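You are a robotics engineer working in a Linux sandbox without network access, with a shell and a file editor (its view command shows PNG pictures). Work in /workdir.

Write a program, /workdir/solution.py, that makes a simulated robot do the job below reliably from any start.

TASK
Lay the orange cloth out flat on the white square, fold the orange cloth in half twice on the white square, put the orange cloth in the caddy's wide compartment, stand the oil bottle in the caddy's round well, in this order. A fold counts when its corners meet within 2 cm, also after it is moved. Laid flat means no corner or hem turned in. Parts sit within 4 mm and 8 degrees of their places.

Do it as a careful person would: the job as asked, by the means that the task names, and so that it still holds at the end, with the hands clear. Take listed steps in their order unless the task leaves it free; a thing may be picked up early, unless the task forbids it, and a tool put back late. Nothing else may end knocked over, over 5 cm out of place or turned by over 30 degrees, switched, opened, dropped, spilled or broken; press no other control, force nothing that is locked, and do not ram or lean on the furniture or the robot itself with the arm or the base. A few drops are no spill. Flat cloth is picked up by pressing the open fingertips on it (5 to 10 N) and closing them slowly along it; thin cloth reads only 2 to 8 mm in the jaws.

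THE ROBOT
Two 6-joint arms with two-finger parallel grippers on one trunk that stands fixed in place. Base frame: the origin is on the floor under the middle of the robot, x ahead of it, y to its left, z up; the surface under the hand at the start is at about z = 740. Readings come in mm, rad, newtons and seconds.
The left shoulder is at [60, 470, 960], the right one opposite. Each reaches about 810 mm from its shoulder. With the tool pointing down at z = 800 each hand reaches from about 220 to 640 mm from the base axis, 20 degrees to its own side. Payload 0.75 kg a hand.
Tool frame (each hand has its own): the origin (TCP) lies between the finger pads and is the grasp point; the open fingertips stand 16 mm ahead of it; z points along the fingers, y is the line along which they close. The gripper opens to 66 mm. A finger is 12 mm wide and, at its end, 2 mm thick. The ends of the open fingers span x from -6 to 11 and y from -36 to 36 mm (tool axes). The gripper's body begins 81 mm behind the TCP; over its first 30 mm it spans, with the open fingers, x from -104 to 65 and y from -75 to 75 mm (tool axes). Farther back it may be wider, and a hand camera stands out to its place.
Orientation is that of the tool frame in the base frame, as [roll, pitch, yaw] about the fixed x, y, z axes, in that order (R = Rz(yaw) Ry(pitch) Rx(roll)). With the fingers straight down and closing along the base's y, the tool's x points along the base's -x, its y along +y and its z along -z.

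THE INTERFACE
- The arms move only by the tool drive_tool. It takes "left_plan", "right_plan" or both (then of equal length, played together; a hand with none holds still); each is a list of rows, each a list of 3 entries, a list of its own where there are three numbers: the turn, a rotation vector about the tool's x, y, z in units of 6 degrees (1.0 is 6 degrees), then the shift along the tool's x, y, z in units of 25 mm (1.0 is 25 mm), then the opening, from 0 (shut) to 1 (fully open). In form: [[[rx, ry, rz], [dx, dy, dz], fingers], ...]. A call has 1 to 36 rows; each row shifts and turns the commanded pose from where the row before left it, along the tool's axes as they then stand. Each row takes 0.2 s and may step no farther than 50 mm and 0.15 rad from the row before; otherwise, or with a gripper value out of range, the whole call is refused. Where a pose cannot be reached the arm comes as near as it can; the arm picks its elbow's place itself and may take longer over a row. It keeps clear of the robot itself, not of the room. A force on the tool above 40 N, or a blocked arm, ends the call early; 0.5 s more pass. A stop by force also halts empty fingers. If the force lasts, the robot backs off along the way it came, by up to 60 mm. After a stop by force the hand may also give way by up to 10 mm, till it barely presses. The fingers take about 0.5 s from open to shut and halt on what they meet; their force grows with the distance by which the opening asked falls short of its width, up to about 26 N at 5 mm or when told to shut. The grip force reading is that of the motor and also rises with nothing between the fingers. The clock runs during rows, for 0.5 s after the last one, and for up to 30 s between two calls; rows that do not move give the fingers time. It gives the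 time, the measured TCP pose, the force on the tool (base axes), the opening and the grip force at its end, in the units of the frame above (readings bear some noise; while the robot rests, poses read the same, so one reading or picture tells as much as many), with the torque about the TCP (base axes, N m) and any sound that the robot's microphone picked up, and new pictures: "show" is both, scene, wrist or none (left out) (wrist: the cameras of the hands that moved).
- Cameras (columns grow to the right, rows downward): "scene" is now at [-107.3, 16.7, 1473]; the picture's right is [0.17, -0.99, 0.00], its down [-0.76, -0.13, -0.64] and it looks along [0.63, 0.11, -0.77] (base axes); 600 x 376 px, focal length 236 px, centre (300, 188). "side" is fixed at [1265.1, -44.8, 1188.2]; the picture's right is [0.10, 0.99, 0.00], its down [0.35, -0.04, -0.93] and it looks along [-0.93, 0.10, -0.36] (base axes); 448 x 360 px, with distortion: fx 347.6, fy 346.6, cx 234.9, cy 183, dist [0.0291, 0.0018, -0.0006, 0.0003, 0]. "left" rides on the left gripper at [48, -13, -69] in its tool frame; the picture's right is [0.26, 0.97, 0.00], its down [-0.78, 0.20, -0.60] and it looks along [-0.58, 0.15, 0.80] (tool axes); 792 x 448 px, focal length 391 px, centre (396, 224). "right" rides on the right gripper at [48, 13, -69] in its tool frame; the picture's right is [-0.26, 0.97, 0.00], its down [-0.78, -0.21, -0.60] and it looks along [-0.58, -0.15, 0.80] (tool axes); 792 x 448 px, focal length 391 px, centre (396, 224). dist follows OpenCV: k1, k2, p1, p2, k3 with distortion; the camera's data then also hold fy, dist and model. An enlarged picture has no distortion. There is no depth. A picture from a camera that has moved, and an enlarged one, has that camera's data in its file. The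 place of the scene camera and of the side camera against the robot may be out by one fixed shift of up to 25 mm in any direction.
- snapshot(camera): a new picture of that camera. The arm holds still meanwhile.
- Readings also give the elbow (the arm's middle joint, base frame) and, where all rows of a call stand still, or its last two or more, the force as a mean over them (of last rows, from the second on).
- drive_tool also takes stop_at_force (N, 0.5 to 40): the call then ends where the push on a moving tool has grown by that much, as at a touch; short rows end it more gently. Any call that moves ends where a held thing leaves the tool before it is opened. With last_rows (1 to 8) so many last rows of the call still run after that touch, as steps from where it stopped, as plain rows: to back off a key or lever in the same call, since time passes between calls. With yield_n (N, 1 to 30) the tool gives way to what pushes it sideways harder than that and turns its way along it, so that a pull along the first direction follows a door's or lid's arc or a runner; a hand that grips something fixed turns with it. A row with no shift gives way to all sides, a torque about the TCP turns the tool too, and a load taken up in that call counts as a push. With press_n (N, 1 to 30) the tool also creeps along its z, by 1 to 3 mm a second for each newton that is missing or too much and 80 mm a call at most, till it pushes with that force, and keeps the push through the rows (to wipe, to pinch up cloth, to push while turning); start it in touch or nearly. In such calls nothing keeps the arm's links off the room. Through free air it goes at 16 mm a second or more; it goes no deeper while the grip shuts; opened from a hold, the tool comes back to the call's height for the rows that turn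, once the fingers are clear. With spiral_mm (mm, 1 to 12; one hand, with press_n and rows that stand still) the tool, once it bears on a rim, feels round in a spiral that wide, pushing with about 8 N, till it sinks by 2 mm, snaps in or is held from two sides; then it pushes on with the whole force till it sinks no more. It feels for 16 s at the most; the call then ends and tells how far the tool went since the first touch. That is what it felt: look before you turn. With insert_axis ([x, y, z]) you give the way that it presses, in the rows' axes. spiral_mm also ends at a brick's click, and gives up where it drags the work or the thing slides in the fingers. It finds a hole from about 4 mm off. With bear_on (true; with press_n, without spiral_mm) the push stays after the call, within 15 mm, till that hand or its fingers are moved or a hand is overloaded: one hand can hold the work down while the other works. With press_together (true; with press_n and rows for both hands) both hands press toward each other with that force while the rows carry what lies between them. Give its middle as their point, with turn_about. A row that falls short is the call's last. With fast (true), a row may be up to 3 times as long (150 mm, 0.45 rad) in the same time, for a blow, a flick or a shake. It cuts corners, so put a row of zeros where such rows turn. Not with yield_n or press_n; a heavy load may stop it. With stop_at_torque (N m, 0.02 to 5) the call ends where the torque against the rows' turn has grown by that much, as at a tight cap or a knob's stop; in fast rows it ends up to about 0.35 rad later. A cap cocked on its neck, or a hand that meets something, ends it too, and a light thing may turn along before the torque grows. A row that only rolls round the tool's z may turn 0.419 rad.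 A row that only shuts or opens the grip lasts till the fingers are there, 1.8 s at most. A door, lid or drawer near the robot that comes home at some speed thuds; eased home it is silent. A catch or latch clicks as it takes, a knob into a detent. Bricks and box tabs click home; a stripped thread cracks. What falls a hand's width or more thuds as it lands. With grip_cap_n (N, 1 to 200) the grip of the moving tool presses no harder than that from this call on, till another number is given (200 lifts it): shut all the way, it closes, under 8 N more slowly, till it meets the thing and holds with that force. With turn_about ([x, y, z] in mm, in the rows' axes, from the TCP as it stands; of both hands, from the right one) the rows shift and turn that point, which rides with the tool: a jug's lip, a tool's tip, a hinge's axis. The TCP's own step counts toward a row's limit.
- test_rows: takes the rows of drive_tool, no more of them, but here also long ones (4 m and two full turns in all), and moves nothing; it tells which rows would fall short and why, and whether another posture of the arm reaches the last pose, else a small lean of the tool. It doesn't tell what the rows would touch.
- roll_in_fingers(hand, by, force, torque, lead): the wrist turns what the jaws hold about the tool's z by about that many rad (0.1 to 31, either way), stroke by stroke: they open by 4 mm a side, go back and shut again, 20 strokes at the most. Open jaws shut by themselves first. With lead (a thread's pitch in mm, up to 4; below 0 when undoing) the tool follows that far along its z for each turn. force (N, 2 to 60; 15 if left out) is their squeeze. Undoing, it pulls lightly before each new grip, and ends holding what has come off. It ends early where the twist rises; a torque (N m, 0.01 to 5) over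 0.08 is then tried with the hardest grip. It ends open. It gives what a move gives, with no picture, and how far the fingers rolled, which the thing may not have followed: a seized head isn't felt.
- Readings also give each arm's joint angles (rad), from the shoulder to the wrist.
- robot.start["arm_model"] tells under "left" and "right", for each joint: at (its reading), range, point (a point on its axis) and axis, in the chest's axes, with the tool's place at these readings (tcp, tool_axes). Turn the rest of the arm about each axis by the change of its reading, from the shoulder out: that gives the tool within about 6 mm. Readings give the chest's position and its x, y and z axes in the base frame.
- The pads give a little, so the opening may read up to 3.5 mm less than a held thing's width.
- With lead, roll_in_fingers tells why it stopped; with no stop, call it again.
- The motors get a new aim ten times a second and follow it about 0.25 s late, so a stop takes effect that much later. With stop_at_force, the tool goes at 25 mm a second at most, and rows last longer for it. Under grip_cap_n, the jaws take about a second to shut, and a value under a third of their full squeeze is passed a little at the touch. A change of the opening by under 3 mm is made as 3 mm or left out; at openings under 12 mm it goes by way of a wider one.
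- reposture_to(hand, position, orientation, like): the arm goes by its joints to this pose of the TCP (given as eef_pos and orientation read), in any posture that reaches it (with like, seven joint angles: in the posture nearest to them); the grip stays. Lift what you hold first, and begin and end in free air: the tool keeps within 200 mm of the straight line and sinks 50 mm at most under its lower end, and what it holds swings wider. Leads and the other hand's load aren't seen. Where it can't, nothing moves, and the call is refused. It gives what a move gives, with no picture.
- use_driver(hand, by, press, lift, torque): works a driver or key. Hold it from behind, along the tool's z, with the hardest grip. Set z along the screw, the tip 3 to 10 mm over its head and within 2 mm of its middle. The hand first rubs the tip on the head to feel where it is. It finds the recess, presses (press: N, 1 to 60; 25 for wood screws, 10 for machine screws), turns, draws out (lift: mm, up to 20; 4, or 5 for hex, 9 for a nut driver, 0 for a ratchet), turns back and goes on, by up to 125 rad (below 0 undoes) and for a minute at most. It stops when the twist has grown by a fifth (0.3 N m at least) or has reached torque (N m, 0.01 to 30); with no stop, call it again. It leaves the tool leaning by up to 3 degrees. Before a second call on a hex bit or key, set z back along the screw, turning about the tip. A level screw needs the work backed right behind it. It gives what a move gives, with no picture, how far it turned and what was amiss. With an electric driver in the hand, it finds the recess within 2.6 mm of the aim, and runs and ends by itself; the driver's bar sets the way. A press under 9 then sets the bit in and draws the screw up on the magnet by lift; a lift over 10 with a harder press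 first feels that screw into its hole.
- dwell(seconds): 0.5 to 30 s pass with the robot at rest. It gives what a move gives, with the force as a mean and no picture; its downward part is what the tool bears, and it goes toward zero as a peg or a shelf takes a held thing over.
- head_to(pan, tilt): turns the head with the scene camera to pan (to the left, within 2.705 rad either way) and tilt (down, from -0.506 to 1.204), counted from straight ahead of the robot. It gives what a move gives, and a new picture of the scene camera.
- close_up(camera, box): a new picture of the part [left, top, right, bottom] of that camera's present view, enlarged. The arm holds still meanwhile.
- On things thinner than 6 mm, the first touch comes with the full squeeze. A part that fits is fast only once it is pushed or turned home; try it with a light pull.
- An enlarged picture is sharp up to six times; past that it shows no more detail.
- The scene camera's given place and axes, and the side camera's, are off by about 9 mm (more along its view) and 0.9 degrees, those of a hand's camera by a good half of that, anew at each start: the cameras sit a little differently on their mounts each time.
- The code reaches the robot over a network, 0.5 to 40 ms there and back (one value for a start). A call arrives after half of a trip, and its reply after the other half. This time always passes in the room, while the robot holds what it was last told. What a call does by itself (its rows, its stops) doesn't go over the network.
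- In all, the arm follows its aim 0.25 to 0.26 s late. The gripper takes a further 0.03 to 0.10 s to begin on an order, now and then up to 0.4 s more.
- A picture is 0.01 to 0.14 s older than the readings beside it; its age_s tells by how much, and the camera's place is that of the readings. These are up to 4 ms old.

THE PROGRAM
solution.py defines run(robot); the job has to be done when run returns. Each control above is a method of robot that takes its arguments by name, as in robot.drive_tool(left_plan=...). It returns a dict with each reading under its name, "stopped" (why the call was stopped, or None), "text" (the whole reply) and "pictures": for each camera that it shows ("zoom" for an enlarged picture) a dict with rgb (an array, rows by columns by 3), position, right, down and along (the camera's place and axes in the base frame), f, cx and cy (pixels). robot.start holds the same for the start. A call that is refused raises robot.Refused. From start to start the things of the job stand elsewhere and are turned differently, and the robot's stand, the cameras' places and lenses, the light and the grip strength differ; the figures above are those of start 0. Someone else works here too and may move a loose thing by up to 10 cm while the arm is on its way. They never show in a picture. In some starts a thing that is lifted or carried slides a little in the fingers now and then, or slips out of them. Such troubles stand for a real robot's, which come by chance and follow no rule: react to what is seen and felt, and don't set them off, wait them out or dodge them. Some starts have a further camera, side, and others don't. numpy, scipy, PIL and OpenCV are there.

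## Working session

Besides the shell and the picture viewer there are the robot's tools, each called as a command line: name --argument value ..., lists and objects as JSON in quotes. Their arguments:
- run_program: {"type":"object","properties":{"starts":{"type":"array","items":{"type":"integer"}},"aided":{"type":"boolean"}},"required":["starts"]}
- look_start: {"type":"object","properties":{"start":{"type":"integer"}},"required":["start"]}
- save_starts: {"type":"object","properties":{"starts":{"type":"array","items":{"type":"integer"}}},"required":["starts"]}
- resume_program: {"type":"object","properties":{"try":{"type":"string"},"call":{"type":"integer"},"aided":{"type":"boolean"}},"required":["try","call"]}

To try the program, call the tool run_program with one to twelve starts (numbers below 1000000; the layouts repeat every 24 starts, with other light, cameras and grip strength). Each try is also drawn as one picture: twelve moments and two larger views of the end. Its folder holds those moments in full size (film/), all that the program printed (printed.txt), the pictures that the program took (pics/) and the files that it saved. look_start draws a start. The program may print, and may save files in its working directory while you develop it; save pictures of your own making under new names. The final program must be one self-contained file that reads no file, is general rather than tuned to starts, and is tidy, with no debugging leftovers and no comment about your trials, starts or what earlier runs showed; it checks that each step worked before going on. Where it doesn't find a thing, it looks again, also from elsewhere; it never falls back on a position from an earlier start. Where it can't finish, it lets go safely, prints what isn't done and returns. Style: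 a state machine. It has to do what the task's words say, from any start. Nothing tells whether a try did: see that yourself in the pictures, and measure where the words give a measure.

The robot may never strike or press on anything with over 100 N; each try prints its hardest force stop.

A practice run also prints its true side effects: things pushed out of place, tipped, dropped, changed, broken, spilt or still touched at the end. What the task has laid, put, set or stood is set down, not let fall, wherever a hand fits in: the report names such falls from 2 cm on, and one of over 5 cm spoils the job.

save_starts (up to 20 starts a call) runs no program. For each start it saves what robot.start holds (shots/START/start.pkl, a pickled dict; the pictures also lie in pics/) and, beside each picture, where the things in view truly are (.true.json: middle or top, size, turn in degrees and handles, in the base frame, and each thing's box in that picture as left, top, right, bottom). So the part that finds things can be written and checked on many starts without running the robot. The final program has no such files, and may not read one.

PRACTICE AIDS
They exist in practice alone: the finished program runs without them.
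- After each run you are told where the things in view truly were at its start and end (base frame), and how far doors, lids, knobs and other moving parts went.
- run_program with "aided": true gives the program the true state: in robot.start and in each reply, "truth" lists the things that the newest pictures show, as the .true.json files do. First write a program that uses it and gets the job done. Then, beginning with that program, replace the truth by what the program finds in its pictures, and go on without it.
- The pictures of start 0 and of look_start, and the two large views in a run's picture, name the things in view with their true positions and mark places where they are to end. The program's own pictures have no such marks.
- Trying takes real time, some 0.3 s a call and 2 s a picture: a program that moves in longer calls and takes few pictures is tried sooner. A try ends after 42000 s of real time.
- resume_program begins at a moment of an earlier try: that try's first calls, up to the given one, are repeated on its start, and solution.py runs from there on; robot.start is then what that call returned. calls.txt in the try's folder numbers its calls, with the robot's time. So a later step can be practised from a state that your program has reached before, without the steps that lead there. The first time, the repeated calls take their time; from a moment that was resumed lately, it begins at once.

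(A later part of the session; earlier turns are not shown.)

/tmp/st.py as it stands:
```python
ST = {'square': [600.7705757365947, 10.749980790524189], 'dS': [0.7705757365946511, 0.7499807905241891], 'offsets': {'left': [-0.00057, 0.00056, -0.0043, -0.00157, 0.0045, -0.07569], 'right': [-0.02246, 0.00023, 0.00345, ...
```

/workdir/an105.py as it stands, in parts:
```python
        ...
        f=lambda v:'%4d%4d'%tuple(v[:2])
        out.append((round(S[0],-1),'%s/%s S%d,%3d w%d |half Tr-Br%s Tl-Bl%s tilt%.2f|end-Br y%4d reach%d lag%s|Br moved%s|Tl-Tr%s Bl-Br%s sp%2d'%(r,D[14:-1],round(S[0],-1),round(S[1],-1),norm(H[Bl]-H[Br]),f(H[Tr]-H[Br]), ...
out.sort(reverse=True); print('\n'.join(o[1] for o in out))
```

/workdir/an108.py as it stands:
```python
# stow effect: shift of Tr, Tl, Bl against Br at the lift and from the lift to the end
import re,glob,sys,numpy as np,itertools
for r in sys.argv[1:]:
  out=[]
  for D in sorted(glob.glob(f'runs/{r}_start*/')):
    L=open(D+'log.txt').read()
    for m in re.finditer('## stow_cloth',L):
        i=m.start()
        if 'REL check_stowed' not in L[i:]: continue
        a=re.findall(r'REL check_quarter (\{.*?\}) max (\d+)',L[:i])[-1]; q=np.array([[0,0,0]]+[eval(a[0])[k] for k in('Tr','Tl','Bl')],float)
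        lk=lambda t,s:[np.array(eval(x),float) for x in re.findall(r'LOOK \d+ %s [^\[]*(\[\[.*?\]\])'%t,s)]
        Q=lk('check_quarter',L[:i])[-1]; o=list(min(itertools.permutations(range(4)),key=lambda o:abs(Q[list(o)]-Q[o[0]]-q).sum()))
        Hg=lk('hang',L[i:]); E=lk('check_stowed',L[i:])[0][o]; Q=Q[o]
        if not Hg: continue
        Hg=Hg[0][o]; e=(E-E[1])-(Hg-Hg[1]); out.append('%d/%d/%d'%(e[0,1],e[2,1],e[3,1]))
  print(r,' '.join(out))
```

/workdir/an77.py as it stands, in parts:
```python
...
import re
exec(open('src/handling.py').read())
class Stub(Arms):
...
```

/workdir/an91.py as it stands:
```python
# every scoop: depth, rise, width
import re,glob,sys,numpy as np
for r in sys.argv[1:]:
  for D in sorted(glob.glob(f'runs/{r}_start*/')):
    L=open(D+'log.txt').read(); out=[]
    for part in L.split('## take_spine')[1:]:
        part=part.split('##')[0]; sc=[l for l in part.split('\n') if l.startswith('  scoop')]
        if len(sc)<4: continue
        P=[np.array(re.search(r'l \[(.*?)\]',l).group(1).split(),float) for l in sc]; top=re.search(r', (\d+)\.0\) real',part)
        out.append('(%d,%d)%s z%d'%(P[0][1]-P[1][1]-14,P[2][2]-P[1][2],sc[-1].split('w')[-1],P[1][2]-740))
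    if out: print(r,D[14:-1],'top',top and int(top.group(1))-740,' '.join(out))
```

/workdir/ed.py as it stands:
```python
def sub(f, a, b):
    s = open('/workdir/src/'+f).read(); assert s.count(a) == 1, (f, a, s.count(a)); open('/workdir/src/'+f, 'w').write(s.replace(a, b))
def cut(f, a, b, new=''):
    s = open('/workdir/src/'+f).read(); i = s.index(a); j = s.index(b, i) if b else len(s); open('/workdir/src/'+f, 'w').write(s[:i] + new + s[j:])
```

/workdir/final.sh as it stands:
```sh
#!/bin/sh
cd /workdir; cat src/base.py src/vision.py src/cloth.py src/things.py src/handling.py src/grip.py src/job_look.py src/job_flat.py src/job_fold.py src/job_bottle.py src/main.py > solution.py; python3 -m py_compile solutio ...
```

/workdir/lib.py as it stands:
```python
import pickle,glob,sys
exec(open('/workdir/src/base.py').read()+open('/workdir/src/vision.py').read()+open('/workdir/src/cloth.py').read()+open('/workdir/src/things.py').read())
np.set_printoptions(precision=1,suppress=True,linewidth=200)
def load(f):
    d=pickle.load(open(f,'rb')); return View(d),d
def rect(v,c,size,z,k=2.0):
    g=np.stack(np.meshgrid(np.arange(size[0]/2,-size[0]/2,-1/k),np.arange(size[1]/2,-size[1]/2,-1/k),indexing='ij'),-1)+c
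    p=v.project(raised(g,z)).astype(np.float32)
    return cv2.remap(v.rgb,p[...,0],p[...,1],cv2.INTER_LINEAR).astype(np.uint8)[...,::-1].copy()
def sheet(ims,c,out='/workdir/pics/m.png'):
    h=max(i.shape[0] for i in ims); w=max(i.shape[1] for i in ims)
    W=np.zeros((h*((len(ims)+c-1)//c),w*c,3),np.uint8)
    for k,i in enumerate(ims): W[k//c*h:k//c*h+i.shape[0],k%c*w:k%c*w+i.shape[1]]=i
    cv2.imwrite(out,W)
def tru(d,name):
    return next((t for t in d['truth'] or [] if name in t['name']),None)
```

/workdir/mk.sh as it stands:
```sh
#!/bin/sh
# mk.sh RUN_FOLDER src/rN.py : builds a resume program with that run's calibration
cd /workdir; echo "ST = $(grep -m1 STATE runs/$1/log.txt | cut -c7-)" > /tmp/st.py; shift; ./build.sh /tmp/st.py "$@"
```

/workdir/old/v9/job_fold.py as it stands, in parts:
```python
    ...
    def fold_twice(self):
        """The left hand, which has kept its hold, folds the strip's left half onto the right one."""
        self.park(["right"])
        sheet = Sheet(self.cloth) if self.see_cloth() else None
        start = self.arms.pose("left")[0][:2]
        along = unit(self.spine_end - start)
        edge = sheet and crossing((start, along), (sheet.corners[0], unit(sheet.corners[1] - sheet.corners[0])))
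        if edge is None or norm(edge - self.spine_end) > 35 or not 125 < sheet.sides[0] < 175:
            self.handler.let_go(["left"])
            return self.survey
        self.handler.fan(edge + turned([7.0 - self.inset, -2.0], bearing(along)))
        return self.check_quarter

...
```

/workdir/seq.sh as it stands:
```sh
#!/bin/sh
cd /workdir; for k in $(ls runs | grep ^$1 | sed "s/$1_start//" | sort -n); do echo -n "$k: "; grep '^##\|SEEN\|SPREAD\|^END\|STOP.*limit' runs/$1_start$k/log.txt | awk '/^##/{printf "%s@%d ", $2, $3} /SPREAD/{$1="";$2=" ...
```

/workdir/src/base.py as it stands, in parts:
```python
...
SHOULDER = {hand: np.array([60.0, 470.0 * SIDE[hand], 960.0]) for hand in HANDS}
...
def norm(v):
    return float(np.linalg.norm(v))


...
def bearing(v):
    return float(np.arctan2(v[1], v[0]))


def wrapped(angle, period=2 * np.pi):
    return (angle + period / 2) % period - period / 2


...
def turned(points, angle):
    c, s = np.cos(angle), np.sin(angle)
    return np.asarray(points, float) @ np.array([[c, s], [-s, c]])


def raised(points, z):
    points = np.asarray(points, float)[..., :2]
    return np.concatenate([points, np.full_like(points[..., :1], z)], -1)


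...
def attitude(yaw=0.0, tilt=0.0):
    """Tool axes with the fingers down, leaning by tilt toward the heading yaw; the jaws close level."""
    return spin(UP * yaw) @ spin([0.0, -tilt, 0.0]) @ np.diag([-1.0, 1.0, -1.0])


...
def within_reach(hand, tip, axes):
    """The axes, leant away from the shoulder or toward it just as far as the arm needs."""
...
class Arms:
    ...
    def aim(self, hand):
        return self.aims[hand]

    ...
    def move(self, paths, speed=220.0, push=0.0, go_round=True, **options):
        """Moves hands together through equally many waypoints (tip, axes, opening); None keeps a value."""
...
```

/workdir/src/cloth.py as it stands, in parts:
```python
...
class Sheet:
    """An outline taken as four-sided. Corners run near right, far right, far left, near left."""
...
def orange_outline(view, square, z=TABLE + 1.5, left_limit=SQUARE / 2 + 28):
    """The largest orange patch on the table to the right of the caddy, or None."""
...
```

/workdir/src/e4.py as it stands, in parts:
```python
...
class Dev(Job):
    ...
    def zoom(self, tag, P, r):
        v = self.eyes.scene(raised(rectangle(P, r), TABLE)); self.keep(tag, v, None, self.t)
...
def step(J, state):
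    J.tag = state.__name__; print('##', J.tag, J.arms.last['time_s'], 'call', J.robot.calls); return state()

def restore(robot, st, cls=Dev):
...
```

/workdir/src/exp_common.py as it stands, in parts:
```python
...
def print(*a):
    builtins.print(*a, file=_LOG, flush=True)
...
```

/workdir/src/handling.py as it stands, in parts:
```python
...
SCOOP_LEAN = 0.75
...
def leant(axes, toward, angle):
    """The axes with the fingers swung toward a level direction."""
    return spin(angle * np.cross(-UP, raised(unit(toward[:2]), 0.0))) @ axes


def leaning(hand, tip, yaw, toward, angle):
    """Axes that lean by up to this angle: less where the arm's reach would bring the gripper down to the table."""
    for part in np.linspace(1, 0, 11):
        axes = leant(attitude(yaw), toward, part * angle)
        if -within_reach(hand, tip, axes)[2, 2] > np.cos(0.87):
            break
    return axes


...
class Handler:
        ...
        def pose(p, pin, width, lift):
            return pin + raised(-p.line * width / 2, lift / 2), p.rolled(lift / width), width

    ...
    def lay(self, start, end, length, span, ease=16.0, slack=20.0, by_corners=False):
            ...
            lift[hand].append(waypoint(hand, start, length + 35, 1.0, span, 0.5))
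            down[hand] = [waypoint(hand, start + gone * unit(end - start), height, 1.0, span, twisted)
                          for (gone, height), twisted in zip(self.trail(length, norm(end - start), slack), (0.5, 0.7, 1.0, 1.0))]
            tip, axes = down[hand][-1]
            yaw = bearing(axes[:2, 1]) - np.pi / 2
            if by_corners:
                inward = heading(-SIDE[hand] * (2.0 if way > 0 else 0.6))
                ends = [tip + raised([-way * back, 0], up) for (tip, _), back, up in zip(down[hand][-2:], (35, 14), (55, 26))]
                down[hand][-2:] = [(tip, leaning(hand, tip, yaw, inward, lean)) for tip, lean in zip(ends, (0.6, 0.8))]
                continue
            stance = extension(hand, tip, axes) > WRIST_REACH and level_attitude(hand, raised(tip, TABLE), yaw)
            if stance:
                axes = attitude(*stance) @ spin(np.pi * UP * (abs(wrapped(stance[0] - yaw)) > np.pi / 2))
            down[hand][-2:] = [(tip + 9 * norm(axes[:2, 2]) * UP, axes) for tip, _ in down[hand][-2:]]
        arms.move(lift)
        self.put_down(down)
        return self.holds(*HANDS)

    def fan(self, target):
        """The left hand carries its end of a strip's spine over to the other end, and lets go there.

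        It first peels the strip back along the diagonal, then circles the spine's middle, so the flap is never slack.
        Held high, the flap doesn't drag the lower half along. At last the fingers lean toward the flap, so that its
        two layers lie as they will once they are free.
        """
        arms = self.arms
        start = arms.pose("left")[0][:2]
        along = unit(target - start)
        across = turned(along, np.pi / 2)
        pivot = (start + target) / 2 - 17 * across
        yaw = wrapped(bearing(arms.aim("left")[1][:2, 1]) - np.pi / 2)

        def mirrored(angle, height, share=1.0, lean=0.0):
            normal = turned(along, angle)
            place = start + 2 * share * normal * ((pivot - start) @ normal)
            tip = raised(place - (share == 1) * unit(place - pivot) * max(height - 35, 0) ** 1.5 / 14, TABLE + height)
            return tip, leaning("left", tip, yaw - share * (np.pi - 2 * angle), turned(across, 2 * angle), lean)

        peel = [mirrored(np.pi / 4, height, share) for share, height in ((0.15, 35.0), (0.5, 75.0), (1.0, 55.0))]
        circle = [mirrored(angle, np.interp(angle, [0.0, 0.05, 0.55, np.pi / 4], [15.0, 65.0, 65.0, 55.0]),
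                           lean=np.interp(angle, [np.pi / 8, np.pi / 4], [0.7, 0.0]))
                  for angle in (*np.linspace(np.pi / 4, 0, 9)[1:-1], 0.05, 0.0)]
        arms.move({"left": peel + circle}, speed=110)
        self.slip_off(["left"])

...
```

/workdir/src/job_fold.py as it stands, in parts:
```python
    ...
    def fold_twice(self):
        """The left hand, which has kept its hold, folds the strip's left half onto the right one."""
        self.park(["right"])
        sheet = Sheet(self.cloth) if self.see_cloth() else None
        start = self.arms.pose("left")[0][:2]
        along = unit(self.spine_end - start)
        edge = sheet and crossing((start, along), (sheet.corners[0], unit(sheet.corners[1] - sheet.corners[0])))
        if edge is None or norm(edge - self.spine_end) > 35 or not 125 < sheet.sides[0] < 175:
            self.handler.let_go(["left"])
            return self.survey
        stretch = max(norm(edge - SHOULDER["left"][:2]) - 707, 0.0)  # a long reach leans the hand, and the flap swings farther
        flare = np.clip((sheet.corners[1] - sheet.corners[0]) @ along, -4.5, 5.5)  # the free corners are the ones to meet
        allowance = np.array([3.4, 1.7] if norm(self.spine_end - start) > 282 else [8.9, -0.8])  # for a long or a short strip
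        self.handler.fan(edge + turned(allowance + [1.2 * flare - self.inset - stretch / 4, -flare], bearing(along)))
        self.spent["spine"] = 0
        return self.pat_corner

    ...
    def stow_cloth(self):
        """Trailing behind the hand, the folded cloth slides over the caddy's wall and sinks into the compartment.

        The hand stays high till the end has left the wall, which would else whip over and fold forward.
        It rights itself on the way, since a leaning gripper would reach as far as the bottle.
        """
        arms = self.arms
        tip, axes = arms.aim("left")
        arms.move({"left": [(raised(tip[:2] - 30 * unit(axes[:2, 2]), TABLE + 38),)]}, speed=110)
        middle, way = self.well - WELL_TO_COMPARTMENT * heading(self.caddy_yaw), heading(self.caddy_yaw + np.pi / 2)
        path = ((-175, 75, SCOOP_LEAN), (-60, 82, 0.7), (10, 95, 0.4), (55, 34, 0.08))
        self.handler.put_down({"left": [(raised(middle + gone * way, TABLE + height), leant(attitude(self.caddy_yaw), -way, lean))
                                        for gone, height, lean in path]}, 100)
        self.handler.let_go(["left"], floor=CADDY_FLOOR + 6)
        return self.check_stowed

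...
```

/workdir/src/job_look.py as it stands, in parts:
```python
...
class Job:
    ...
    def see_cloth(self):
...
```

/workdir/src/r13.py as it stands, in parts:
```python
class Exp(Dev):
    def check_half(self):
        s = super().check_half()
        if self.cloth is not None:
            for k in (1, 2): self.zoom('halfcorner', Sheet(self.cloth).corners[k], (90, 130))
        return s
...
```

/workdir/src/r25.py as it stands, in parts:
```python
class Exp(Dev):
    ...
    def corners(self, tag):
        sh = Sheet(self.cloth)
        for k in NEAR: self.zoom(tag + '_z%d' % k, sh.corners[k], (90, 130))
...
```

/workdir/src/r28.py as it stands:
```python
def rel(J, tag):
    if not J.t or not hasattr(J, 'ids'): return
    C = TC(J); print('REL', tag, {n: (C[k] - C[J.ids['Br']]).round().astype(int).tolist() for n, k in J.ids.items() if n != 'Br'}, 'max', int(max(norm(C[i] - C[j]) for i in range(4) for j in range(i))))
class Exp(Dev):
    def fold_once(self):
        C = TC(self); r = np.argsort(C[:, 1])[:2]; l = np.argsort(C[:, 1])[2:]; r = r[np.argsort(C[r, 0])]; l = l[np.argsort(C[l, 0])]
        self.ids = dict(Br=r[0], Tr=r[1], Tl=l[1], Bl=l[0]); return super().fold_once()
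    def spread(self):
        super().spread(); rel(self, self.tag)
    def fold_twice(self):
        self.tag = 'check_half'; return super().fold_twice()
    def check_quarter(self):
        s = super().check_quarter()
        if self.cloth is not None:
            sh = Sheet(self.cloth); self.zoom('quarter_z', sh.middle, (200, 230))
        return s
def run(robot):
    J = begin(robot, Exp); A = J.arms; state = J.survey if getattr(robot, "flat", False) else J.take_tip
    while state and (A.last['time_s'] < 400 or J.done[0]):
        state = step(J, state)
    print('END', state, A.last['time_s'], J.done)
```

run_program --starts '[106,108,114,119,130,132,138,143,154,156,162,167]' --aided true

```text
start 106: the program ran to its end; ended at 235 s after 152 calls; force stops 0; side effects: none; picture: runs/067_start106/film.png
truly, at the start (base frame, mm): orange cloth middle [535.0, -362.0, 762.0], its own corners [[576.0, -358.0, 741.0], [517.0, -273.0, 741.0], [608.0, -326.0, 783.0], [471.0, -487.0, 741.0]], 22% lying open; white square top [600.0, 10.0, 740.0], turned -90.0 degrees; caddy's wide compartment top [575.0, 340.0, 746.0], turned -90.0 degrees; brown oil bottle middle [597.0, 520.0, 797.0], turned -93.0 degrees
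truly, at the end (base frame, mm): orange cloth middle [581.0, 357.0, 750.0], its own corners [[653.0, 292.0, 747.0], [651.0, 281.0, 755.0], [649.0, 276.0, 751.0], [656.0, 288.0, 753.0]], 26% lying open; white square top [600.0, 10.0, 740.0], turned -90.0 degrees; caddy's wide compartment top [575.0, 340.0, 746.0], turned -90.0 degrees; brown oil bottle middle [597.0, 520.0, 797.0], turned -93.0 degrees; wooden care caddy middle [600.0, 340.0, 760.0], turned -90.0 degrees

start 108: the program ran to its end; ended at 294 s after 189 calls; force stops 0; side effects: none; picture: runs/067_start108/film.png
truly, at the start (base frame, mm): orange cloth middle [587.0, -316.0, 760.0], its own corners [[631.0, -327.0, 741.0], [594.0, -217.0, 741.0], [642.0, -306.0, 763.0], [489.0, -402.0, 741.0]], 22% lying open; white square top [600.0, 10.0, 740.0], turned -90.0 degrees; caddy's wide compartment top [575.0, 340.0, 746.0], turned -90.0 degrees; brown oil bottle middle [567.0, 528.0, 797.0], turned -84.0 degrees
truly, at the end (base frame, mm): orange cloth middle [574.0, 353.0, 750.0], its own corners [[639.0, 270.0, 753.0], [647.0, 291.0, 761.0], [654.0, 291.0, 747.0], [642.0, 279.0, 756.0]], 27% lying open; white square top [600.0, 10.0, 740.0], turned -90.0 degrees; caddy's wide compartment top [575.0, 340.0, 746.0], turned -90.0 degrees; brown oil bottle middle [567.0, 528.0, 797.0], turned -84.0 degrees; wooden care caddy middle [600.0, 340.0, 760.0], turned -90.0 degrees

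start 114: the program ran to its end; ended at 251 s after 171 calls; force stops 0; side effects: none; picture: runs/067_start114/film.png
truly, at the start (base frame, mm): orange cloth middle [565.0, -333.0, 758.0], its own corners [[610.0, -333.0, 741.0], [553.0, -245.0, 741.0], [634.0, -325.0, 766.0], [493.0, -448.0, 741.0]], 23% lying open; white square top [600.0, 10.0, 740.0], turned -90.0 degrees; caddy's wide compartment top [575.0, 340.0, 746.0], turned -90.0 degrees; brown oil bottle middle [567.0, 513.0, 797.0], turned -103.0 degrees
truly, at the end (base frame, mm): orange cloth middle [571.0, 351.0, 750.0], its own corners [[646.0, 280.0, 749.0], [644.0, 284.0, 747.0], [644.0, 272.0, 752.0], [639.0, 271.0, 747.0]], 26% lying open; white square top [600.0, 10.0, 740.0], turned -90.0 degrees; caddy's wide compartment top [575.0, 340.0, 746.0], turned -90.0 degrees; brown oil bottle middle [567.0, 513.0, 797.0], turned -103.0 degrees; wooden care caddy middle [600.0, 340.0, 760.0], turned -90.0 degrees

start 119: the program ran to its end; ended at 307 s after 199 calls; force stops 0; side effects: ck cloth is still touched; picture: runs/067_start119/film.png
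truly, at the start (base frame, mm): orange cloth middle [555.0, -325.0, 757.0], its own corners [[602.0, -328.0, 741.0], [532.0, -244.0, 741.0], [492.0, -267.0, 744.0], [532.0, -482.0, 741.0]], 27% lying open; white square top [600.0, 10.0, 740.0], turned -90.0 degrees; caddy's wide compartment top [575.0, 340.0, 746.0], turned -90.0 degrees; brown oil bottle middle [587.0, 497.0, 797.0], turned -94.0 degrees
truly, at the end (base frame, mm): orange cloth middle [450.0, -244.0, 752.0], its own corners [[485.0, -307.0, 746.0], [349.0, -96.0, 741.0], [422.0, -182.0, 741.0], [457.0, -271.0, 745.0]], 46% lying open; white square top [600.0, 10.0, 740.0], turned -90.0 degrees; caddy's wide compartment top [575.0, 340.0, 746.0], turned -90.0 degrees; brown oil bottle middle [587.0, 497.0, 797.0], turned -94.0 degrees; wooden care caddy middle [600.0, 340.0, 760.0], turned -90.0 degrees

start 130: the program ran to its end; ended at 309 s after 193 calls; force stops 0; side effects: none; picture: runs/067_start130/film.png
truly, at the start (base frame, mm): orange cloth middle [535.0, -362.0, 762.0], its own corners [[576.0, -358.0, 741.0], [517.0, -273.0, 741.0], [608.0, -326.0, 783.0], [471.0, -487.0, 741.0]], 22% lying open; white square top [600.0, 10.0, 740.0], turned -90.0 degrees; caddy's wide compartment top [575.0, 340.0, 746.0], turned -90.0 degrees; brown oil bottle middle [597.0, 520.0, 797.0], turned -93.0 degrees
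truly, at the end (base frame, mm): orange cloth middle [552.0, 19.0, 742.0], its own corners [[709.0, 136.0, 747.0], [458.0, 99.0, 745.0], [390.0, -120.0, 744.0], [683.0, -147.0, 745.0]], 90% lying open; white square top [600.0, 10.0, 740.0], turned -90.0 degrees; caddy's wide compartment top [575.0, 340.0, 746.0], turned -90.0 degrees; brown oil bottle middle [597.0, 520.0, 797.0], turned -93.0 degrees; wooden care caddy middle [600.0, 340.0, 760.0], turned -90.0 degrees

start 132: the program ran to its end; ended at 254 s after 164 calls; force stops 0; side effects: none; picture: runs/067_start132/film.png
truly, at the start (base frame, mm): orange cloth middle [587.0, -316.0, 760.0], its own corners [[632.0, -327.0, 741.0], [594.0, -217.0, 741.0], [642.0, -306.0, 763.0], [489.0, -402.0, 741.0]], 22% lying open; white square top [600.0, 10.0, 740.0], turned -90.0 degrees; caddy's wide compartment top [575.0, 340.0, 746.0], turned -90.0 degrees; brown oil bottle middle [567.0, 529.0, 797.0], turned -84.0 degrees
truly, at the end (base frame, mm): orange cloth middle [569.0, 348.0, 750.0], its own corners [[634.0, 267.0, 757.0], [642.0, 292.0, 753.0], [641.0, 275.0, 747.0], [644.0, 274.0, 748.0]], 26% lying open; white square top [600.0, 10.0, 740.0], turned -90.0 degrees; caddy's wide compartment top [575.0, 340.0, 746.0], turned -90.0 degrees; brown oil bottle middle [567.0, 529.0, 797.0], turned -84.0 degrees; wooden care caddy middle [600.0, 340.0, 760.0], turned -90.0 degrees; cutlery insert leaflet middle [831.0, 70.0, 558.0], turned -90.0 degrees

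start 138: the program ran to its end; ended at 217 s after 142 calls; force stops 0; side effects: none; picture: runs/067_start138/film.png
truly, at the start (base frame, mm): orange cloth middle [565.0, -332.0, 758.0], its own corners [[610.0, -333.0, 741.0], [553.0, -245.0, 741.0], [634.0, -325.0, 766.0], [493.0, -448.0, 741.0]], 23% lying open; white square top [600.0, 10.0, 740.0], turned -90.0 degrees; caddy's wide compartment top [575.0, 340.0, 746.0], turned -90.0 degrees; brown oil bottle middle [566.0, 513.0, 797.0], turned -103.0 degrees
truly, at the end (base frame, mm): orange cloth middle [570.0, 347.0, 750.0], its own corners [[641.0, 289.0, 747.0], [640.0, 296.0, 747.0], [644.0, 258.0, 754.0], [642.0, 260.0, 752.0]], 28% lying open; white square top [600.0, 10.0, 740.0], turned -90.0 degrees; caddy's wide compartment top [575.0, 340.0, 746.0], turned -90.0 degrees; brown oil bottle middle [566.0, 513.0, 797.0], turned -103.0 degrees; wooden care caddy middle [600.0, 340.0, 760.0], turned -90.0 degrees

start 143: the program ran to its end; ended at 316 s after 204 calls; force stops 0; side effects: none; picture: runs/067_start143/film.png
truly, at the start (base frame, mm): orange cloth middle [555.0, -325.0, 757.0], its own corners [[602.0, -328.0, 741.0], [532.0, -244.0, 741.0], [492.0, -267.0, 744.0], [532.0, -482.0, 741.0]], 27% lying open; white square top [600.0, 10.0, 740.0], turned -90.0 degrees; caddy's wide compartment top [575.0, 340.0, 746.0], turned -90.0 degrees; brown oil bottle middle [587.0, 497.0, 797.0], turned -94.0 degrees
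truly, at the end (base frame, mm): orange cloth middle [560.0, 352.0, 750.0], its own corners [[632.0, 277.0, 760.0], [633.0, 301.0, 756.0], [633.0, 276.0, 747.0], [636.0, 280.0, 748.0]], 26% lying open; white square top [600.0, 10.0, 740.0], turned -90.0 degrees; caddy's wide compartment top [575.0, 340.0, 746.0], turned -90.0 degrees; brown oil bottle middle [587.0, 497.0, 797.0], turned -94.0 degrees; wooden care caddy middle [600.0, 340.0, 760.0], turned -90.0 degrees

start 154: the program ran to its end; ended at 262 s after 166 calls; force stops 0; side effects: none; picture: runs/067_start154/film.png
truly, at the start (base frame, mm): orange cloth middle [535.0, -362.0, 762.0], its own corners [[576.0, -358.0, 741.0], [517.0, -273.0, 741.0], [608.0, -326.0, 783.0], [471.0, -487.0, 741.0]], 22% lying open; white square top [600.0, 10.0, 740.0], turned -90.0 degrees; caddy's wide compartment top [575.0, 340.0, 746.0], turned -90.0 degrees; brown oil bottle middle [597.0, 520.0, 797.0], turned -93.0 degrees
truly, at the end (base frame, mm): orange cloth middle [569.0, 345.0, 750.0], its own corners [[648.0, 279.0, 755.0], [642.0, 274.0, 758.0], [648.0, 278.0, 759.0], [648.0, 287.0, 752.0]], 26% lying open; white square top [600.0, 10.0, 740.0], turned -90.0 degrees; caddy's wide compartment top [575.0, 340.0, 746.0], turned -90.0 degrees; brown oil bottle middle [597.0, 520.0, 797.0], turned -93.0 degrees; wooden care caddy middle [600.0, 340.0, 760.0], turned -90.0 degrees

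start 156: the program ran to its end; ended at 377 s after 242 calls; force stops 0; side effects: none; picture: runs/067_start156/film.png
truly, at the start (base frame, mm): orange cloth middle [587.0, -316.0, 760.0], its own corners [[632.0, -327.0, 741.0], [594.0, -217.0, 741.0], [642.0, -306.0, 763.0], [489.0, -402.0, 741.0]], 22% lying open; white square top [600.0, 10.0, 740.0], turned -90.0 degrees; caddy's wide compartment top [575.0, 340.0, 746.0], turned -90.0 degrees; brown oil bottle middle [567.0, 529.0, 797.0], turned -84.0 degrees
truly, at the end (base frame, mm): orange cloth middle [578.0, 337.0, 750.0], its own corners [[647.0, 260.0, 750.0], [646.0, 264.0, 747.0], [637.0, 254.0, 763.0], [624.0, 262.0, 747.0]], 27% lying open; white square top [600.0, 10.0, 740.0], turned -90.0 degrees; caddy's wide compartment top [575.0, 340.0, 746.0], turned -90.0 degrees; brown oil bottle middle [567.0, 529.0, 797.0], turned -84.0 degrees; wooden care caddy middle [600.0, 340.0, 760.0], turned -90.0 degrees; cutlery insert leaflet middle [831.0, 70.0, 558.0], turned -90.0 degrees

start 162: the program ran to its end; ended at 298 s after 198 calls; force stops 0; side effects: none; picture: runs/067_start162/film.png
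truly, at the start (base frame, mm): orange cloth middle [565.0, -333.0, 758.0], its own corners [[610.0, -333.0, 741.0], [553.0, -245.0, 741.0], [634.0, -325.0, 766.0], [493.0, -448.0, 741.0]], 23% lying open; white square top [600.0, 10.0, 740.0], turned -90.0 degrees; caddy's wide compartment top [575.0, 340.0, 746.0], turned -90.0 degrees; brown oil bottle middle [567.0, 513.0, 797.0], turned -103.0 degrees
truly, at the end (base frame, mm): orange cloth middle [571.0, 354.0, 751.0], its own corners [[644.0, 275.0, 747.0], [657.0, 307.0, 749.0], [654.0, 298.0, 747.0], [647.0, 290.0, 753.0]], 27% lying open; white square top [600.0, 10.0, 740.0], turned -90.0 degrees; caddy's wide compartment top [575.0, 340.0, 746.0], turned -90.0 degrees; brown oil bottle middle [567.0, 513.0, 797.0], turned -103.0 degrees; wooden care caddy middle [600.0, 340.0, 760.0], turned -90.0 degrees; cutlery insert leaflet middle [831.0, 70.0, 558.0], turned -90.0 degrees

start 167: the program ran to its end; ended at 239 s after 152 calls; force stops 0; side effects: none; picture: runs/067_start167/film.png
truly, at the start (base frame, mm): orange cloth middle [555.0, -325.0, 757.0], its own corners [[602.0, -328.0, 741.0], [532.0, -244.0, 741.0], [492.0, -267.0, 744.0], [532.0, -482.0, 741.0]], 27% lying open; white square top [600.0, 10.0, 740.0], turned -90.0 degrees; caddy's wide compartment top [575.0, 340.0, 746.0], turned -90.0 degrees; brown oil bottle middle [587.0, 497.0, 797.0], turned -94.0 degrees
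truly, at the end (base frame, mm): orange cloth middle [569.0, 350.0, 750.0], its own corners [[629.0, 263.0, 751.0], [635.0, 285.0, 759.0], [637.0, 271.0, 747.0], [635.0, 271.0, 757.0]], 27% lying open; white square top [600.0, 10.0, 740.0], turned -90.0 degrees; caddy's wide compartment top [575.0, 340.0, 746.0], turned -90.0 degrees; brown oil bottle middle [587.0, 497.0, 797.0], turned -94.0 degrees; wooden care caddy middle [600.0, 340.0, 760.0], turned -90.0 degrees
```

```bash
cd /workdir && sed -i 's/D\[14:-1\]/D[14:-1]/' an105.py && python3 an105.py 067 | cut -c1-175; python3 an108.py 067; python3 an91.py 067; for d in runs/067_start*; do echo $d $(grep -E 'REL check_(quarter|stowed)|SEEN' $d/log.txt | sed -E 's/REL check_(.).*max /\1/; s/ *SEEN ([0-9]+).*/(\1)/' | uniq | tr '\n' ' '); done; ./seq.sh 067 | grep '^[0-9]*:' | cut -c1-260
```

```text
067/162 S600, 10 w296 |half Tr-Br   6   6 Tl-Bl   0  -1 tilt0.22|end-Br y   3 reach683 lag   0   0|Br moved  -2   0|Tl-Tr -13 -26 Bl-Br   0  -4 sp29
067/156 S600, 10 w314 |half Tr-Br   3  -2 Tl-Bl  -5 -11 tilt0.14|end-Br y   4 reach694 lag  -4   0|Br moved  -2  -2|Tl-Tr -28  -5 Bl-Br -13 -22 sp28
067/154 S600, 10 w295 |half Tr-Br   0  -6 Tl-Bl   5  -5 tilt0.21|end-Br y  -1 reach685 lag   0  -1|Br moved  -1  -2|Tl-Tr -10 -17 Bl-Br  -5 -19 sp24
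067/138 S600, 10 w315 |half Tr-Br   3  -4 Tl-Bl   3  -5 tilt0.14|end-Br y   0 reach700 lag  -1  -1|Br moved  -2  -1|Tl-Tr  -2 -14 Bl-Br   2 -22 sp23
067/132 S600, 10 w311 |half Tr-Br   5   0 Tl-Bl   1   1 tilt0.14|end-Br y  11 reach695 lag   1   0|Br moved  -3  -1|Tl-Tr -11 -18 Bl-Br   0   4 sp23
067/108 S600, 10 w297 |half Tr-Br  -6   9 Tl-Bl   4   2 tilt0.21|end-Br y   3 reach687 lag  -1   0|Br moved   0   0|Tl-Tr -10 -30 Bl-Br  -2 -15 sp32
067/106 S600, 10 w295 |half Tr-Br   3   2 Tl-Bl   4   0 tilt0.24|end-Br y   7 reach681 lag   0   0|Br moved  -2  -1|Tl-Tr  -9 -19 Bl-Br   3 -10 sp21
067/167 S590, 20 w312 |half Tr-Br   0   3 Tl-Bl   3   4 tilt0.11|end-Br y  10 reach684 lag  -2   0|Br moved  -2  -2|Tl-Tr  -6  -8 Bl-Br   1  10 sp18
067/143 S590, 20 w308 |half Tr-Br   5   7 Tl-Bl   5  10 tilt0.12|end-Br y  13 reach683 lag   3   0|Br moved  -8  -3|Tl-Tr  -4  -8 Bl-Br   5  19 sp24
067/114 S590, 10 w318 |half Tr-Br   2  -3 Tl-Bl  -2  -8 tilt0.13|end-Br y   4 reach697 lag   1   0|Br moved  -1   0|Tl-Tr  -9 -14 Bl-Br  -2 -17 sp19
067 2/7/1 5/9/6 1/6/5 0/7/9 2/-14/-14 -2/3/3 3/12/11 1/9/13 -4/-4/-6 3/1/4
067 106 top 21 (17,10)1.7 z17 (20,8)4.6 z16
067 108 top 23 (16,9)0.0 z18 (21,8)0.0 z17 (19,9)0.0 z18 (22,8)0.0 z18 (23,7)1.8 z18 (28,8)1.8 z18 (26,1)3.8 z18
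067 114 top 18 (17,8)4.4 z16
067 132 top 32 (17,9)3.5 z17
067 138 top 22 (18,11)3.7 z15
067 143 top 22 (16,7)2.9 z17 (18,8)2.9 z17 (16,3)2.9 z17 (22,7)2.9 z18 (21,5)3.2 z17
067 154 top 19 (14,11)4.0 z15
067 156 top 15 (17,10)0.0 z15 (21,9)0.0 z15 (18,8)0.0 z16 (21,8)0.0 z16 (24,8)0.0 z16 (26,6)0.0 z17 (25,2)2.5 z14
067 162 top 26 (15,7)3.4 z16
067 167 top 20 (17,7)6.6 z17
runs/067_start106 q21 (15) q21 s16 (7)
runs/067_start108 q32 (22) q33 q32 q33 q32 q33 s26 (9)
runs/067_start114 q19 (9) s13 (7)
runs/067_start119
runs/067_start130
runs/067_start132 q23 (23) s26 (21)
runs/067_start138 q23 (8) s38 (0)
runs/067_start143 q24 (26) q24 s26 (17)
runs/067_start154 q24 (17) s15 (7)
runs/067_start156 q28 (37) q28 q29 q28 s23 (0)
runs/067_start162 q29 (26) s34 (18)
runs/067_start167 q18 (24) s24 (23)
106: tip@18 lay_kite@27 t apex@54 TOW smooth@78 smooth@91 hem@103 AWAY smooth@124 tug@133 fold_once@142 fold_twice@159 [4,9,293,293,295,295] pat_corner@171 quarter@186 [7,8,12,13,21,21] check@186 SEEN15 spine@193 quarter@205 [6,8,12,13,20,21] spine@209 stow_cl
108: tip@19 lay_kite@28 t apex@55 TOW hem@79 AWAY smooth@100 tug@109 fold_once@118 fold_twice@136 [4,20,288,290,297,299] pat_corner@148 quarter@163 [11,14,17,18,28,32] check@163 SEEN22 spine@170 quarter@182 [11,13,17,19,28,33] spine@186 quarter@198 [11,13,17,1
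114: tip@18 lay_kite@28 t drop_anchor@39 tip@41 lay_kite@50 t apex@75 TOW smooth@99 smooth@107 smooth@115 hem@122 AWAY smooth@148 tug@165 fold_once@174 fold_twice@191 [9,16,310,313,318,321] pat_corner@204 quarter@218 [5,7,13,16,17,19] check@218 SEEN9 spine@225
119: tip@18 lay_kite@31 miss_tip@34 tip@36 lay_kite@48 t apex@75 TOW hem@102 TOW tip@126 lay_kite@136 t drop_anchor@145 tip@147 lay_kite@156 t drop_anchor@165 tip@167 lay_kite@177 t apex@202 TOW hem@226 AWAY hem@249 AWAY tip@276 lay_kite@286 t drop_anchor@295 
130: tip@18 lay_kite@27 t apex@54 TOW smooth@78 smooth@99 hem@108 AWAY smooth@128 hem@138 AWAY smooth@164 hem@173 AWAY smooth@199 smooth@217 hem@227 AWAY smooth@250 hem@267 AWAY hem@289 AWAY END
132: tip@18 lay_kite@31 t apex@64 TOW hem@88 TOW smooth@116 hem@134 AWAY smooth@158 tug@167 fold_once@176 fold_twice@194 [2,5,311,311,312,312] pat_corner@206 quarter@221 [5,8,9,20,21,23] check@221 SEEN23 spine@228 stow_cloth@238 stowed@246 [3,14,15,18,18,26] [
138: tip@19 lay_kite@29 t drop_anchor@40 tip@42 lay_kite@51 t apex@76 TOW hem@102 AWAY smooth@123 tug@132 fold_once@141 fold_twice@157 [5,5,310,314,315,319] pat_corner@169 quarter@184 [4,5,15,18,19,23] check@184 SEEN8 spine@191 stow_cloth@201 stowed@209 [3,7,2
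143: tip@18 lay_kite@31 t apex@57 TOW hem@84 TOW smooth@111 hem@128 AWAY smooth@150 smooth@159 tug@168 fold_once@178 fold_twice@195 [8,11,301,308,311,318] pat_corner@207 quarter@221 [5,10,12,17,21,24] check@221 SEEN26 spine@228 quarter@240 [5,9,11,18,22,24] sp
154: tip@18 lay_kite@27 t apex@54 TOW smooth@78 smooth@91 hem@103 TOW smooth@125 hem@143 AWAY smooth@165 tug@174 fold_once@184 fold_twice@203 [7,8,290,295,296,301] pat_corner@214 quarter@229 [5,6,15,19,20,24] check@229 SEEN17 spine@236 stow_cloth@246 stowed@25
156: tip@18 lay_kite@27 t apex@53 TOW hem@77 AWAY smooth@101 hem@120 AWAY smooth@140 smooth@158 hem@167 AWAY smooth@188 tug@197 fold_once@206 fold_twice@223 [6,21,303,305,314,316] pat_corner@235 quarter@249 [3,23,24,27,28,28] check@249 SEEN37 spine@256 quarter
162: tip@18 lay_kite@27 t drop_anchor@36 tip@38 lay_kite@47 t apex@73 TOW smooth@103 smooth@112 hem@120 AWAY smooth@149 smooth@170 hem@179 AWAY smooth@202 tug@211 fold_once@220 fold_twice@238 [8,9,289,290,295,296] pat_corner@250 quarter@265 [7,8,12,21,23,29] c
167: tip@18 lay_kite@34 t apex@61 TOW hem@88 AWAY hem@109 AWAY smooth@135 tug@153 fold_once@163 fold_twice@179 [7,12,309,312,313,316] pat_corner@191 quarter@206 [8,8,8,11,14,18] check@206 SEEN24 spine@213 stow_cloth@223 stowed@231 [10,11,12,14,18,24] [10,11,12
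```

```bash
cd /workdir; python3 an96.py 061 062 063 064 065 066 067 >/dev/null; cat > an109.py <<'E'
# overshoot measure: strip's corner against the quarter's
from lib import *
R=pickle.load(open('stacks.pkl','rb')); out=[]
for r in R:
    D=r['f'].rsplit('/',1)[0]+'/'; n=int(r['f'][len(D)+1:].split('_')[0])
    hs=[f for f in glob.glob(D+'v*check_half.pkl') if int(f[len(D)+1:].split('_')[0])<n]; h=max(hs,key=lambda f:int(f[len(D)+1:].split('_')[0]))
    v,d=load(h); sh=Sheet(orange_outline(v,d['square'])); o=turned(r['corner']-sh.corners[1],-r['yaw']); r['over']=o; r['strip']=sh.corners[1]
    C=r['C']; out.append((o[1],'%s seen %2d true %2d over x%3d y%3d  yrange %2d xrange %2d zr %2d'%(r['name'],r['seen'],r['true'],*o,np.ptp(C[:,1]),np.ptp(C[:,0]),np.ptp(C[:,2])),r))
pickle.dump(R,open('stacks.pkl','wb'))
for o,s,r in sorted(out,key=lambda o:o[0]):
    if r['seen']<18.5 and (o<-8 or r['true']>19.5): print(s)
E
python3 an109.py
```

```text
064/73/25 seen 12 true 20 over x  3 y-32  yrange 20 xrange  3 zr  8
064/73/22 seen 12 true 20 over x  0 y-22  yrange 20 xrange  4 zr  8
064/73/19 seen 11 true 20 over x  1 y-22  yrange 20 xrange  3 zr  8
064/81/31 seen 11 true 14 over x -4 y-21  yrange 14 xrange  3 zr  9
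064/81/25 seen 11 true 14 over x -5 y-20  yrange 14 xrange  3 zr  9
064/81/28 seen 13 true 14 over x -4 y-20  yrange 14 xrange  3 zr  9
061/61/27 seen 16 true 19 over x  0 y-17  yrange 17 xrange  9 zr  8
064/81/19 seen 11 true 14 over x -5 y-16  yrange 14 xrange  3 zr  9
064/81/22 seen 10 true 14 over x -5 y-16  yrange 14 xrange  3 zr  9
067/106/19 seen 15 true 21 over x -9 y-16  yrange 21 xrange  9 zr  6
063/81/26 seen 15 true 19 over x -9 y-15  yrange 18 xrange  8 zr  3
064/73/16 seen 11 true 20 over x  0 y-13  yrange 20 xrange  4 zr  8
063/81/23 seen 15 true 19 over x -9 y-13  yrange 18 xrange  9 zr  3
064/76/21 seen  9 true 18 over x -5 y-13  yrange 17 xrange  6 zr  3
067/138/20 seen  8 true 23 over x  1 y-12  yrange 22 xrange  2 zr  7
064/81/16 seen 11 true 14 over x -6 y-11  yrange 14 xrange  3 zr  8
067/154/22 seen 17 true 24 over x-12 y-11  yrange 22 xrange 10 zr  6
067/114/23 seen  9 true 19 over x -5 y-10  yrange 18 xrange  9 zr  5
064/74/21 seen 11 true 14 over x -3 y-10  yrange 12 xrange  3 zr  9
064/74/27 seen 11 true 14 over x -3 y-10  yrange 12 xrange  4 zr  9
064/74/24 seen 11 true 13 over x -3 y -9  yrange 11 xrange  3 zr  9
062/83/24 seen 15 true 61 over x -7 y -9  yrange 50 xrange 48 zr  8
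062/73/29 seen 15 true 13 over x -1 y -9  yrange 12 xrange  5 zr  9
064/74/18 seen 12 true 13 over x -5 y -9  yrange 12 xrange  4 zr  9
062/75/22 seen  7 true 13 over x -3 y -9  yrange 13 xrange  2 zr  3
063/76/23 seen  9 true 11 over x -9 y -8  yrange 10 xrange  5 zr  5
062/73/26 seen 15 true 14 over x -2 y -8  yrange 13 xrange  6 zr  9
063/73/20 seen  8 true 30 over x -5 y -4  yrange 26 xrange 15 zr  7
064/79/18 seen 10 true 19 over x -4 y -3  yrange 15 xrange 13 zr  4
061/60/60 seen 14 true 25 over x -3 y  0  yrange 16 xrange 22 zr  5
063/78/15 seen 11 true 22 over x -7 y  1  yrange 19 xrange 17 zr  5
061/63/47 seen  7 true 25 over x-18 y  1  yrange 19 xrange 20 zr  7
065/65/21 seen  9 true 20 over x  1 y  3  yrange 18 xrange 14 zr 11
065/69/40 seen  7 true 22 over x -7 y  3  yrange  6 xrange  6 zr 21
```

```bash
cd /workdir && python3 - <<'E'
from ed import *
sub('handling.py','''def leaning(hand, tip, yaw, toward, angle):''','''def leaning(hand, tip, upright, toward, angle):''')
sub('handling.py','''axes = leant(attitude(yaw), toward, part * angle)''','''axes = leant(upright, toward, part * angle)''')
sub('handling.py','''leaning(hand, tip, yaw, inward, lean)''','''leaning(hand, tip, attitude(yaw), inward, lean)''')
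sub('handling.py','''        yaw = wrapped(bearing(arms.aim("left")[1][:2, 1]) - np.pi / 2)

        def mirrored(angle, height, share=1.0, lean=0.0):''','''        yaw, tilt = wrapped(bearing(arms.aim("left")[1][:2, 1]) - np.pi / 2), 0.0

        def mirrored(angle, height, share=1.0, lean=0.0):''')
sub('handling.py','''leaning("left", tip, yaw - share * (np.pi - 2 * angle), turned(across, 2 * angle), lean)
''','''leaning("left", tip, attitude(yaw - share * (np.pi - 2 * angle), tilt), turned(across, 2 * angle), lean)

        forced = np.arcsin(within_reach("left", *mirrored(0.0, 15.0, lean=0.7))[:2, 2] @ along)
        if forced - self.held["left"].tilt > 0.2:
            tilt = forced
            self.regrip(yaw, tilt)''')
sub('handling.py','''    def fan(self, target):''','''    def regrip(self, yaw, tilt):
        """The left hand loosens its hold on a pleat that stands on the table, and takes it again at this tilt."""
        tip = self.arms.aim("left")[0]
        self.arms.move({"left": [(tip, attitude(yaw, self.held["left"].tilt)), (tip, None, 13.0),
                                 (tip, attitude(yaw, tilt)), (tip, None, 0.0)]})

    def fan(self, target):''')
sub('job_fold.py','''        stretch = max(norm(edge - SHOULDER["left"][:2]) - 707, 0.0)  # a long reach leans the hand, and the flap swings farther
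''','')
sub('job_fold.py',' - self.inset - stretch / 4,',' - self.inset,')
sub('job_fold.py','''((-175, 75, SCOOP_LEAN), (-60, 82, 0.7), (10, 95, 0.4), (55, 34, 0.08))''','''((-175, 75, SCOOP_LEAN), (-60, 72, 0.7), (12, 72, 0.4), (55, 34, 0.08))''')
E
cat > /tmp/t.py <<'E'
exec(open('src/base.py').read()+open('src/handling.py').read())
for p in [(345,-115),(345,-95),(392,-65),(392,-85),(392,-115),(442,-115),(442,-100),(342,-215),(345,-45)]:
    tip=raised(p,755); a=within_reach('left',tip,leaning('left',tip,attitude(-np.pi/2),np.array([1.,0]),.7)); f=np.arcsin(-a[1,2])
    b=within_reach('left',tip,leaning('left',tip,attitude(-np.pi/2,f),np.array([1.,0]),.7))
    print(p,int(norm(tip[:2]-SHOULDER['left'][:2])),a[:,2].round(2),a[:,1].round(2),round(f,2),'->',b[:,2].round(2),b[:,1].round(2))
E
python3 /tmp/t.py; grep '## fold_once' runs/067_start*/log.txt; grep -h -m1 'fan<' runs/067_start108/log.txt; cat src/r4[1-4].py | head -60
```

```text
(345, -115) 650 [ 0.7  -0.11 -0.71] [0.71 0.1  0.69] 0.11 -> [ 0.64 -0.11 -0.76] [0.76 0.   0.64]
(345, -95) 632 [ 0.65 -0.01 -0.76] [0.76 0.01 0.65] 0.01 -> [ 0.64 -0.01 -0.76] [0.76 0.   0.64]
(392, -65) 629 [ 0.64  0.   -0.76] [0.76 0.   0.64] -0.0 -> [ 0.64  0.   -0.76] [0.76 0.   0.64]
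(392, -85) 646 [ 0.66 -0.03 -0.75] [0.75 0.03 0.66] 0.03 -> [ 0.65 -0.04 -0.76] [0.76 0.01 0.65]
(392, -115) 672 [ 0.69 -0.18 -0.7 ] [0.72 0.16 0.68] 0.19 -> [ 0.63 -0.18 -0.75] [0.76 0.   0.64]
(442, -115) 698 [ 0.66 -0.29 -0.69] [0.75 0.2  0.63] 0.29 -> [ 0.62 -0.29 -0.73] [0.76 0.01 0.65]
(442, -100) 686 [ 0.73 -0.2  -0.66] [0.69 0.18 0.7 ] 0.2 -> [ 0.63 -0.21 -0.74] [0.76 0.01 0.65]
(342, -215) 740 [ 0.31 -0.75 -0.58] [0.94 0.15 0.31] 0.85 -> [-0.08 -0.56  0.83] [0.82 0.43 0.37]
(345, -45) 588 [ 0.64  0.   -0.76] [0.76 0.   0.64] -0.0 -> [ 0.64  0.   -0.76] [0.76 0.   0.64]
runs/067_start106/log.txt:## fold_once 142.9 call 96
runs/067_start108/log.txt:## fold_once 118.7 call 82
runs/067_start114/log.txt:## fold_once 174.5 call 124
runs/067_start132/log.txt:## fold_once 176.9 call 117
runs/067_start138/log.txt:## fold_once 141.5 call 96
runs/067_start143/log.txt:## fold_once 178.0 call 117
runs/067_start154/log.txt:## fold_once 184.6 call 119
runs/067_start156/log.txt:## fold_once 206.9 call 136
runs/067_start162/log.txt:## fold_once 220.4 call 151
runs/067_start167/log.txt:## fold_once 163.0 call 106
  fan<fold_twice           t=146.6 | l [ 433.6 -107.   754.7] lag[-1.9 -0.1 -0.3] F[ 0 -2  3] w2.6
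class Exp3(Exp):
    def lay_open(self, start, end):
        A, H = self.arms, self.handler; put = H.put_down
        def scan(paths, *a, **k):
            tip, axes = A.aim('right'); widths = {}
            for tw in (0, -1.2, 1.05, 2.1, np.pi, 3.9, np.pi):
                A.move({'right': [(tip, axes @ spin(-tw * UP))]})
                self.hang(); C = TC(self); low = C[np.argsort(C[:, 2])[:2]]; low = low[np.argsort(low[:, 1])]
                widths[tw] = norm(low[0] - low[1])
                print('TWIST %.2f width %d' % (tw, widths[tw]), 'low right', (low[0] - A.pose('right')[0]).round(), 'low left', (low[1] - A.pose('left')[0]).round(), 'w', A.width('right'), 'roll %.2f' % wrist_roll('right', *A.aim('right')))
            if widths[np.pi] > widths[0]:
                paths['right'] = [(p, ax @ spin(np.pi * UP)) for p, ax in paths['right']]; print('TWIST kept')
            else:
                A.move({'right': [(tip, axes @ spin(-1.5 * UP)), (tip, axes)]})
            return put(paths, *a, **k)
        H.put_down = scan
        s = super().lay_open(start, end); H.put_down = put
        return s
def run(robot):
    J = begin(robot, Exp3); A = J.arms; state = J.take_tip
    while state and A.last['time_s'] < 140 and not J.spent['lay']:
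        state = step(J, state)
    if J.spent['lay']: step(J, J.survey)
    print('END', A.last['time_s'])
class Exp3(Exp):
    def anchor_pinch(self, tip):
        if not self.var % 2: return super().anchor_pinch(tip)
        along = turned(tip.inward, tip.angle / 2 * (1 if tip.runs[1] > tip.runs[0] else -1))
        return Pinch.along_hem('right', tip.place + 50 * along, along, tip.inward, 9.0, 36.0)
    def take_spine(self):
        H = self.handler; play = self.arms.play
        if self.spent['spine'] < 3:
            def spy(tracks, **k):
                if len(tracks.get('left', ())) == 7 and tracks['left'][-1][2] == 0:
                    self.arms.play = play; self.wrist_view('scoop', 'left')
                    if 'side' in self.robot.start['pictures']:
                        r = zoom(self.robot, 'side', self.robot.start['pictures']['side'], self.arms.pose('left')[0], 70); cv2.imwrite(f'a{self.n:02d}_sidescoop.jpg', r['pictures']['zoom']['rgb'][..., ::-1])
                return play(tracks, **k)
            self.arms.play = spy
        s = super().take_spine(); self.arms.play = play
        return s
def run(robot):
    J = begin(robot, Exp3); A = J.arms; state = J.survey if getattr(robot, "flat", False) else J.take_tip
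    print('VAR', J.var % 2)
    while state and (A.last['time_s'] < 330 or J.done[0]) and not J.done[2] and J.spent['spine'] < 6:
        state = step(J, state)
    print('END', state, A.last['time_s'], J.done)
class Exp4(Exp):
    looked = False; folds = 0
    def corner_views(self, tag, K, poses):
        A = self.arms
        for n, (yaw, tilt, back, h) in enumerate(poses):
            tip = raised(K - back * heading(yaw), TABLE + h); now = A.aim('right')[0]
            A.move({'right': ([(raised(tip, TABLE + 110), attitude(yaw, tilt), FULL_OPEN)] if n == 0 else [(raised((tip + now) / 2, TABLE + 45),)]) + [(tip, attitude(yaw, tilt), FULL_OPEN)]})
            A.rest(['right'], show='wrist'); v = self.eyes.wrist('right'); u = v.project(raised(K, TABLE + 5)); r = v.f * 50 / norm(raised(K, TABLE) - v.position)
            box = np.r_[np.clip(u - [r * 1.3, r * .85], 0, v.size - 30), np.clip(u + [r * 1.3, r * .6], 30, v.size)]
            z = View(self.robot.close_up(camera='right', box=[int(b) for b in box])['pictures']['zoom']).placed(v.position, v.axes)
            self.keep(f'{tag}{n}', z, None, self.t)
    def fold_once(self):
        self.looked = False; self.folds += 1; return super().fold_once()
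```

```bash
cd /workdir && python3 - <<'E'
from ed import *
sub('handling.py','            tilt = forced\n','            tilt = min(forced, 0.35)\n')
sub('job_fold.py','''        flare = np.clip(''','''        stretch = max(norm(edge - SHOULDER["left"][:2]) - 707, 0.0)  # the longest reach swings the flap farther
        flare = np.clip(''')
sub('job_fold.py',' - self.inset,',' - self.inset - stretch / 4,')
E
cat > src/r48.py <<'E'
def run(robot):
    J = restore(robot, ST, Exp); A = J.arms; J.tag = 'survey'; J.see_cloth(); rg = J.handler.regrip
    def spy(*a):
        P = A.pose('left')[0]; J.zoom('before', P, (140, 140)); print('REGRIP', a); rg(*a); J.zoom('after', P, (140, 140))
    J.handler.regrip = spy
    state = J.fold_once
    while state in (J.fold_once, J.fold_twice, J.pat_corner, J.check_quarter): state = step(J, state)
E
./mk.sh 067_start108 src/r28.py src/r48.py; sed -n 80,84p runs/067_start108/calls.txt | cut -c1-120
```

```text
80 118.7 s drive_tool
81 118.7 s close_up
82 118.8 s close_up
83 122.9 s drive_tool
84 123.6 s drive_tool
```

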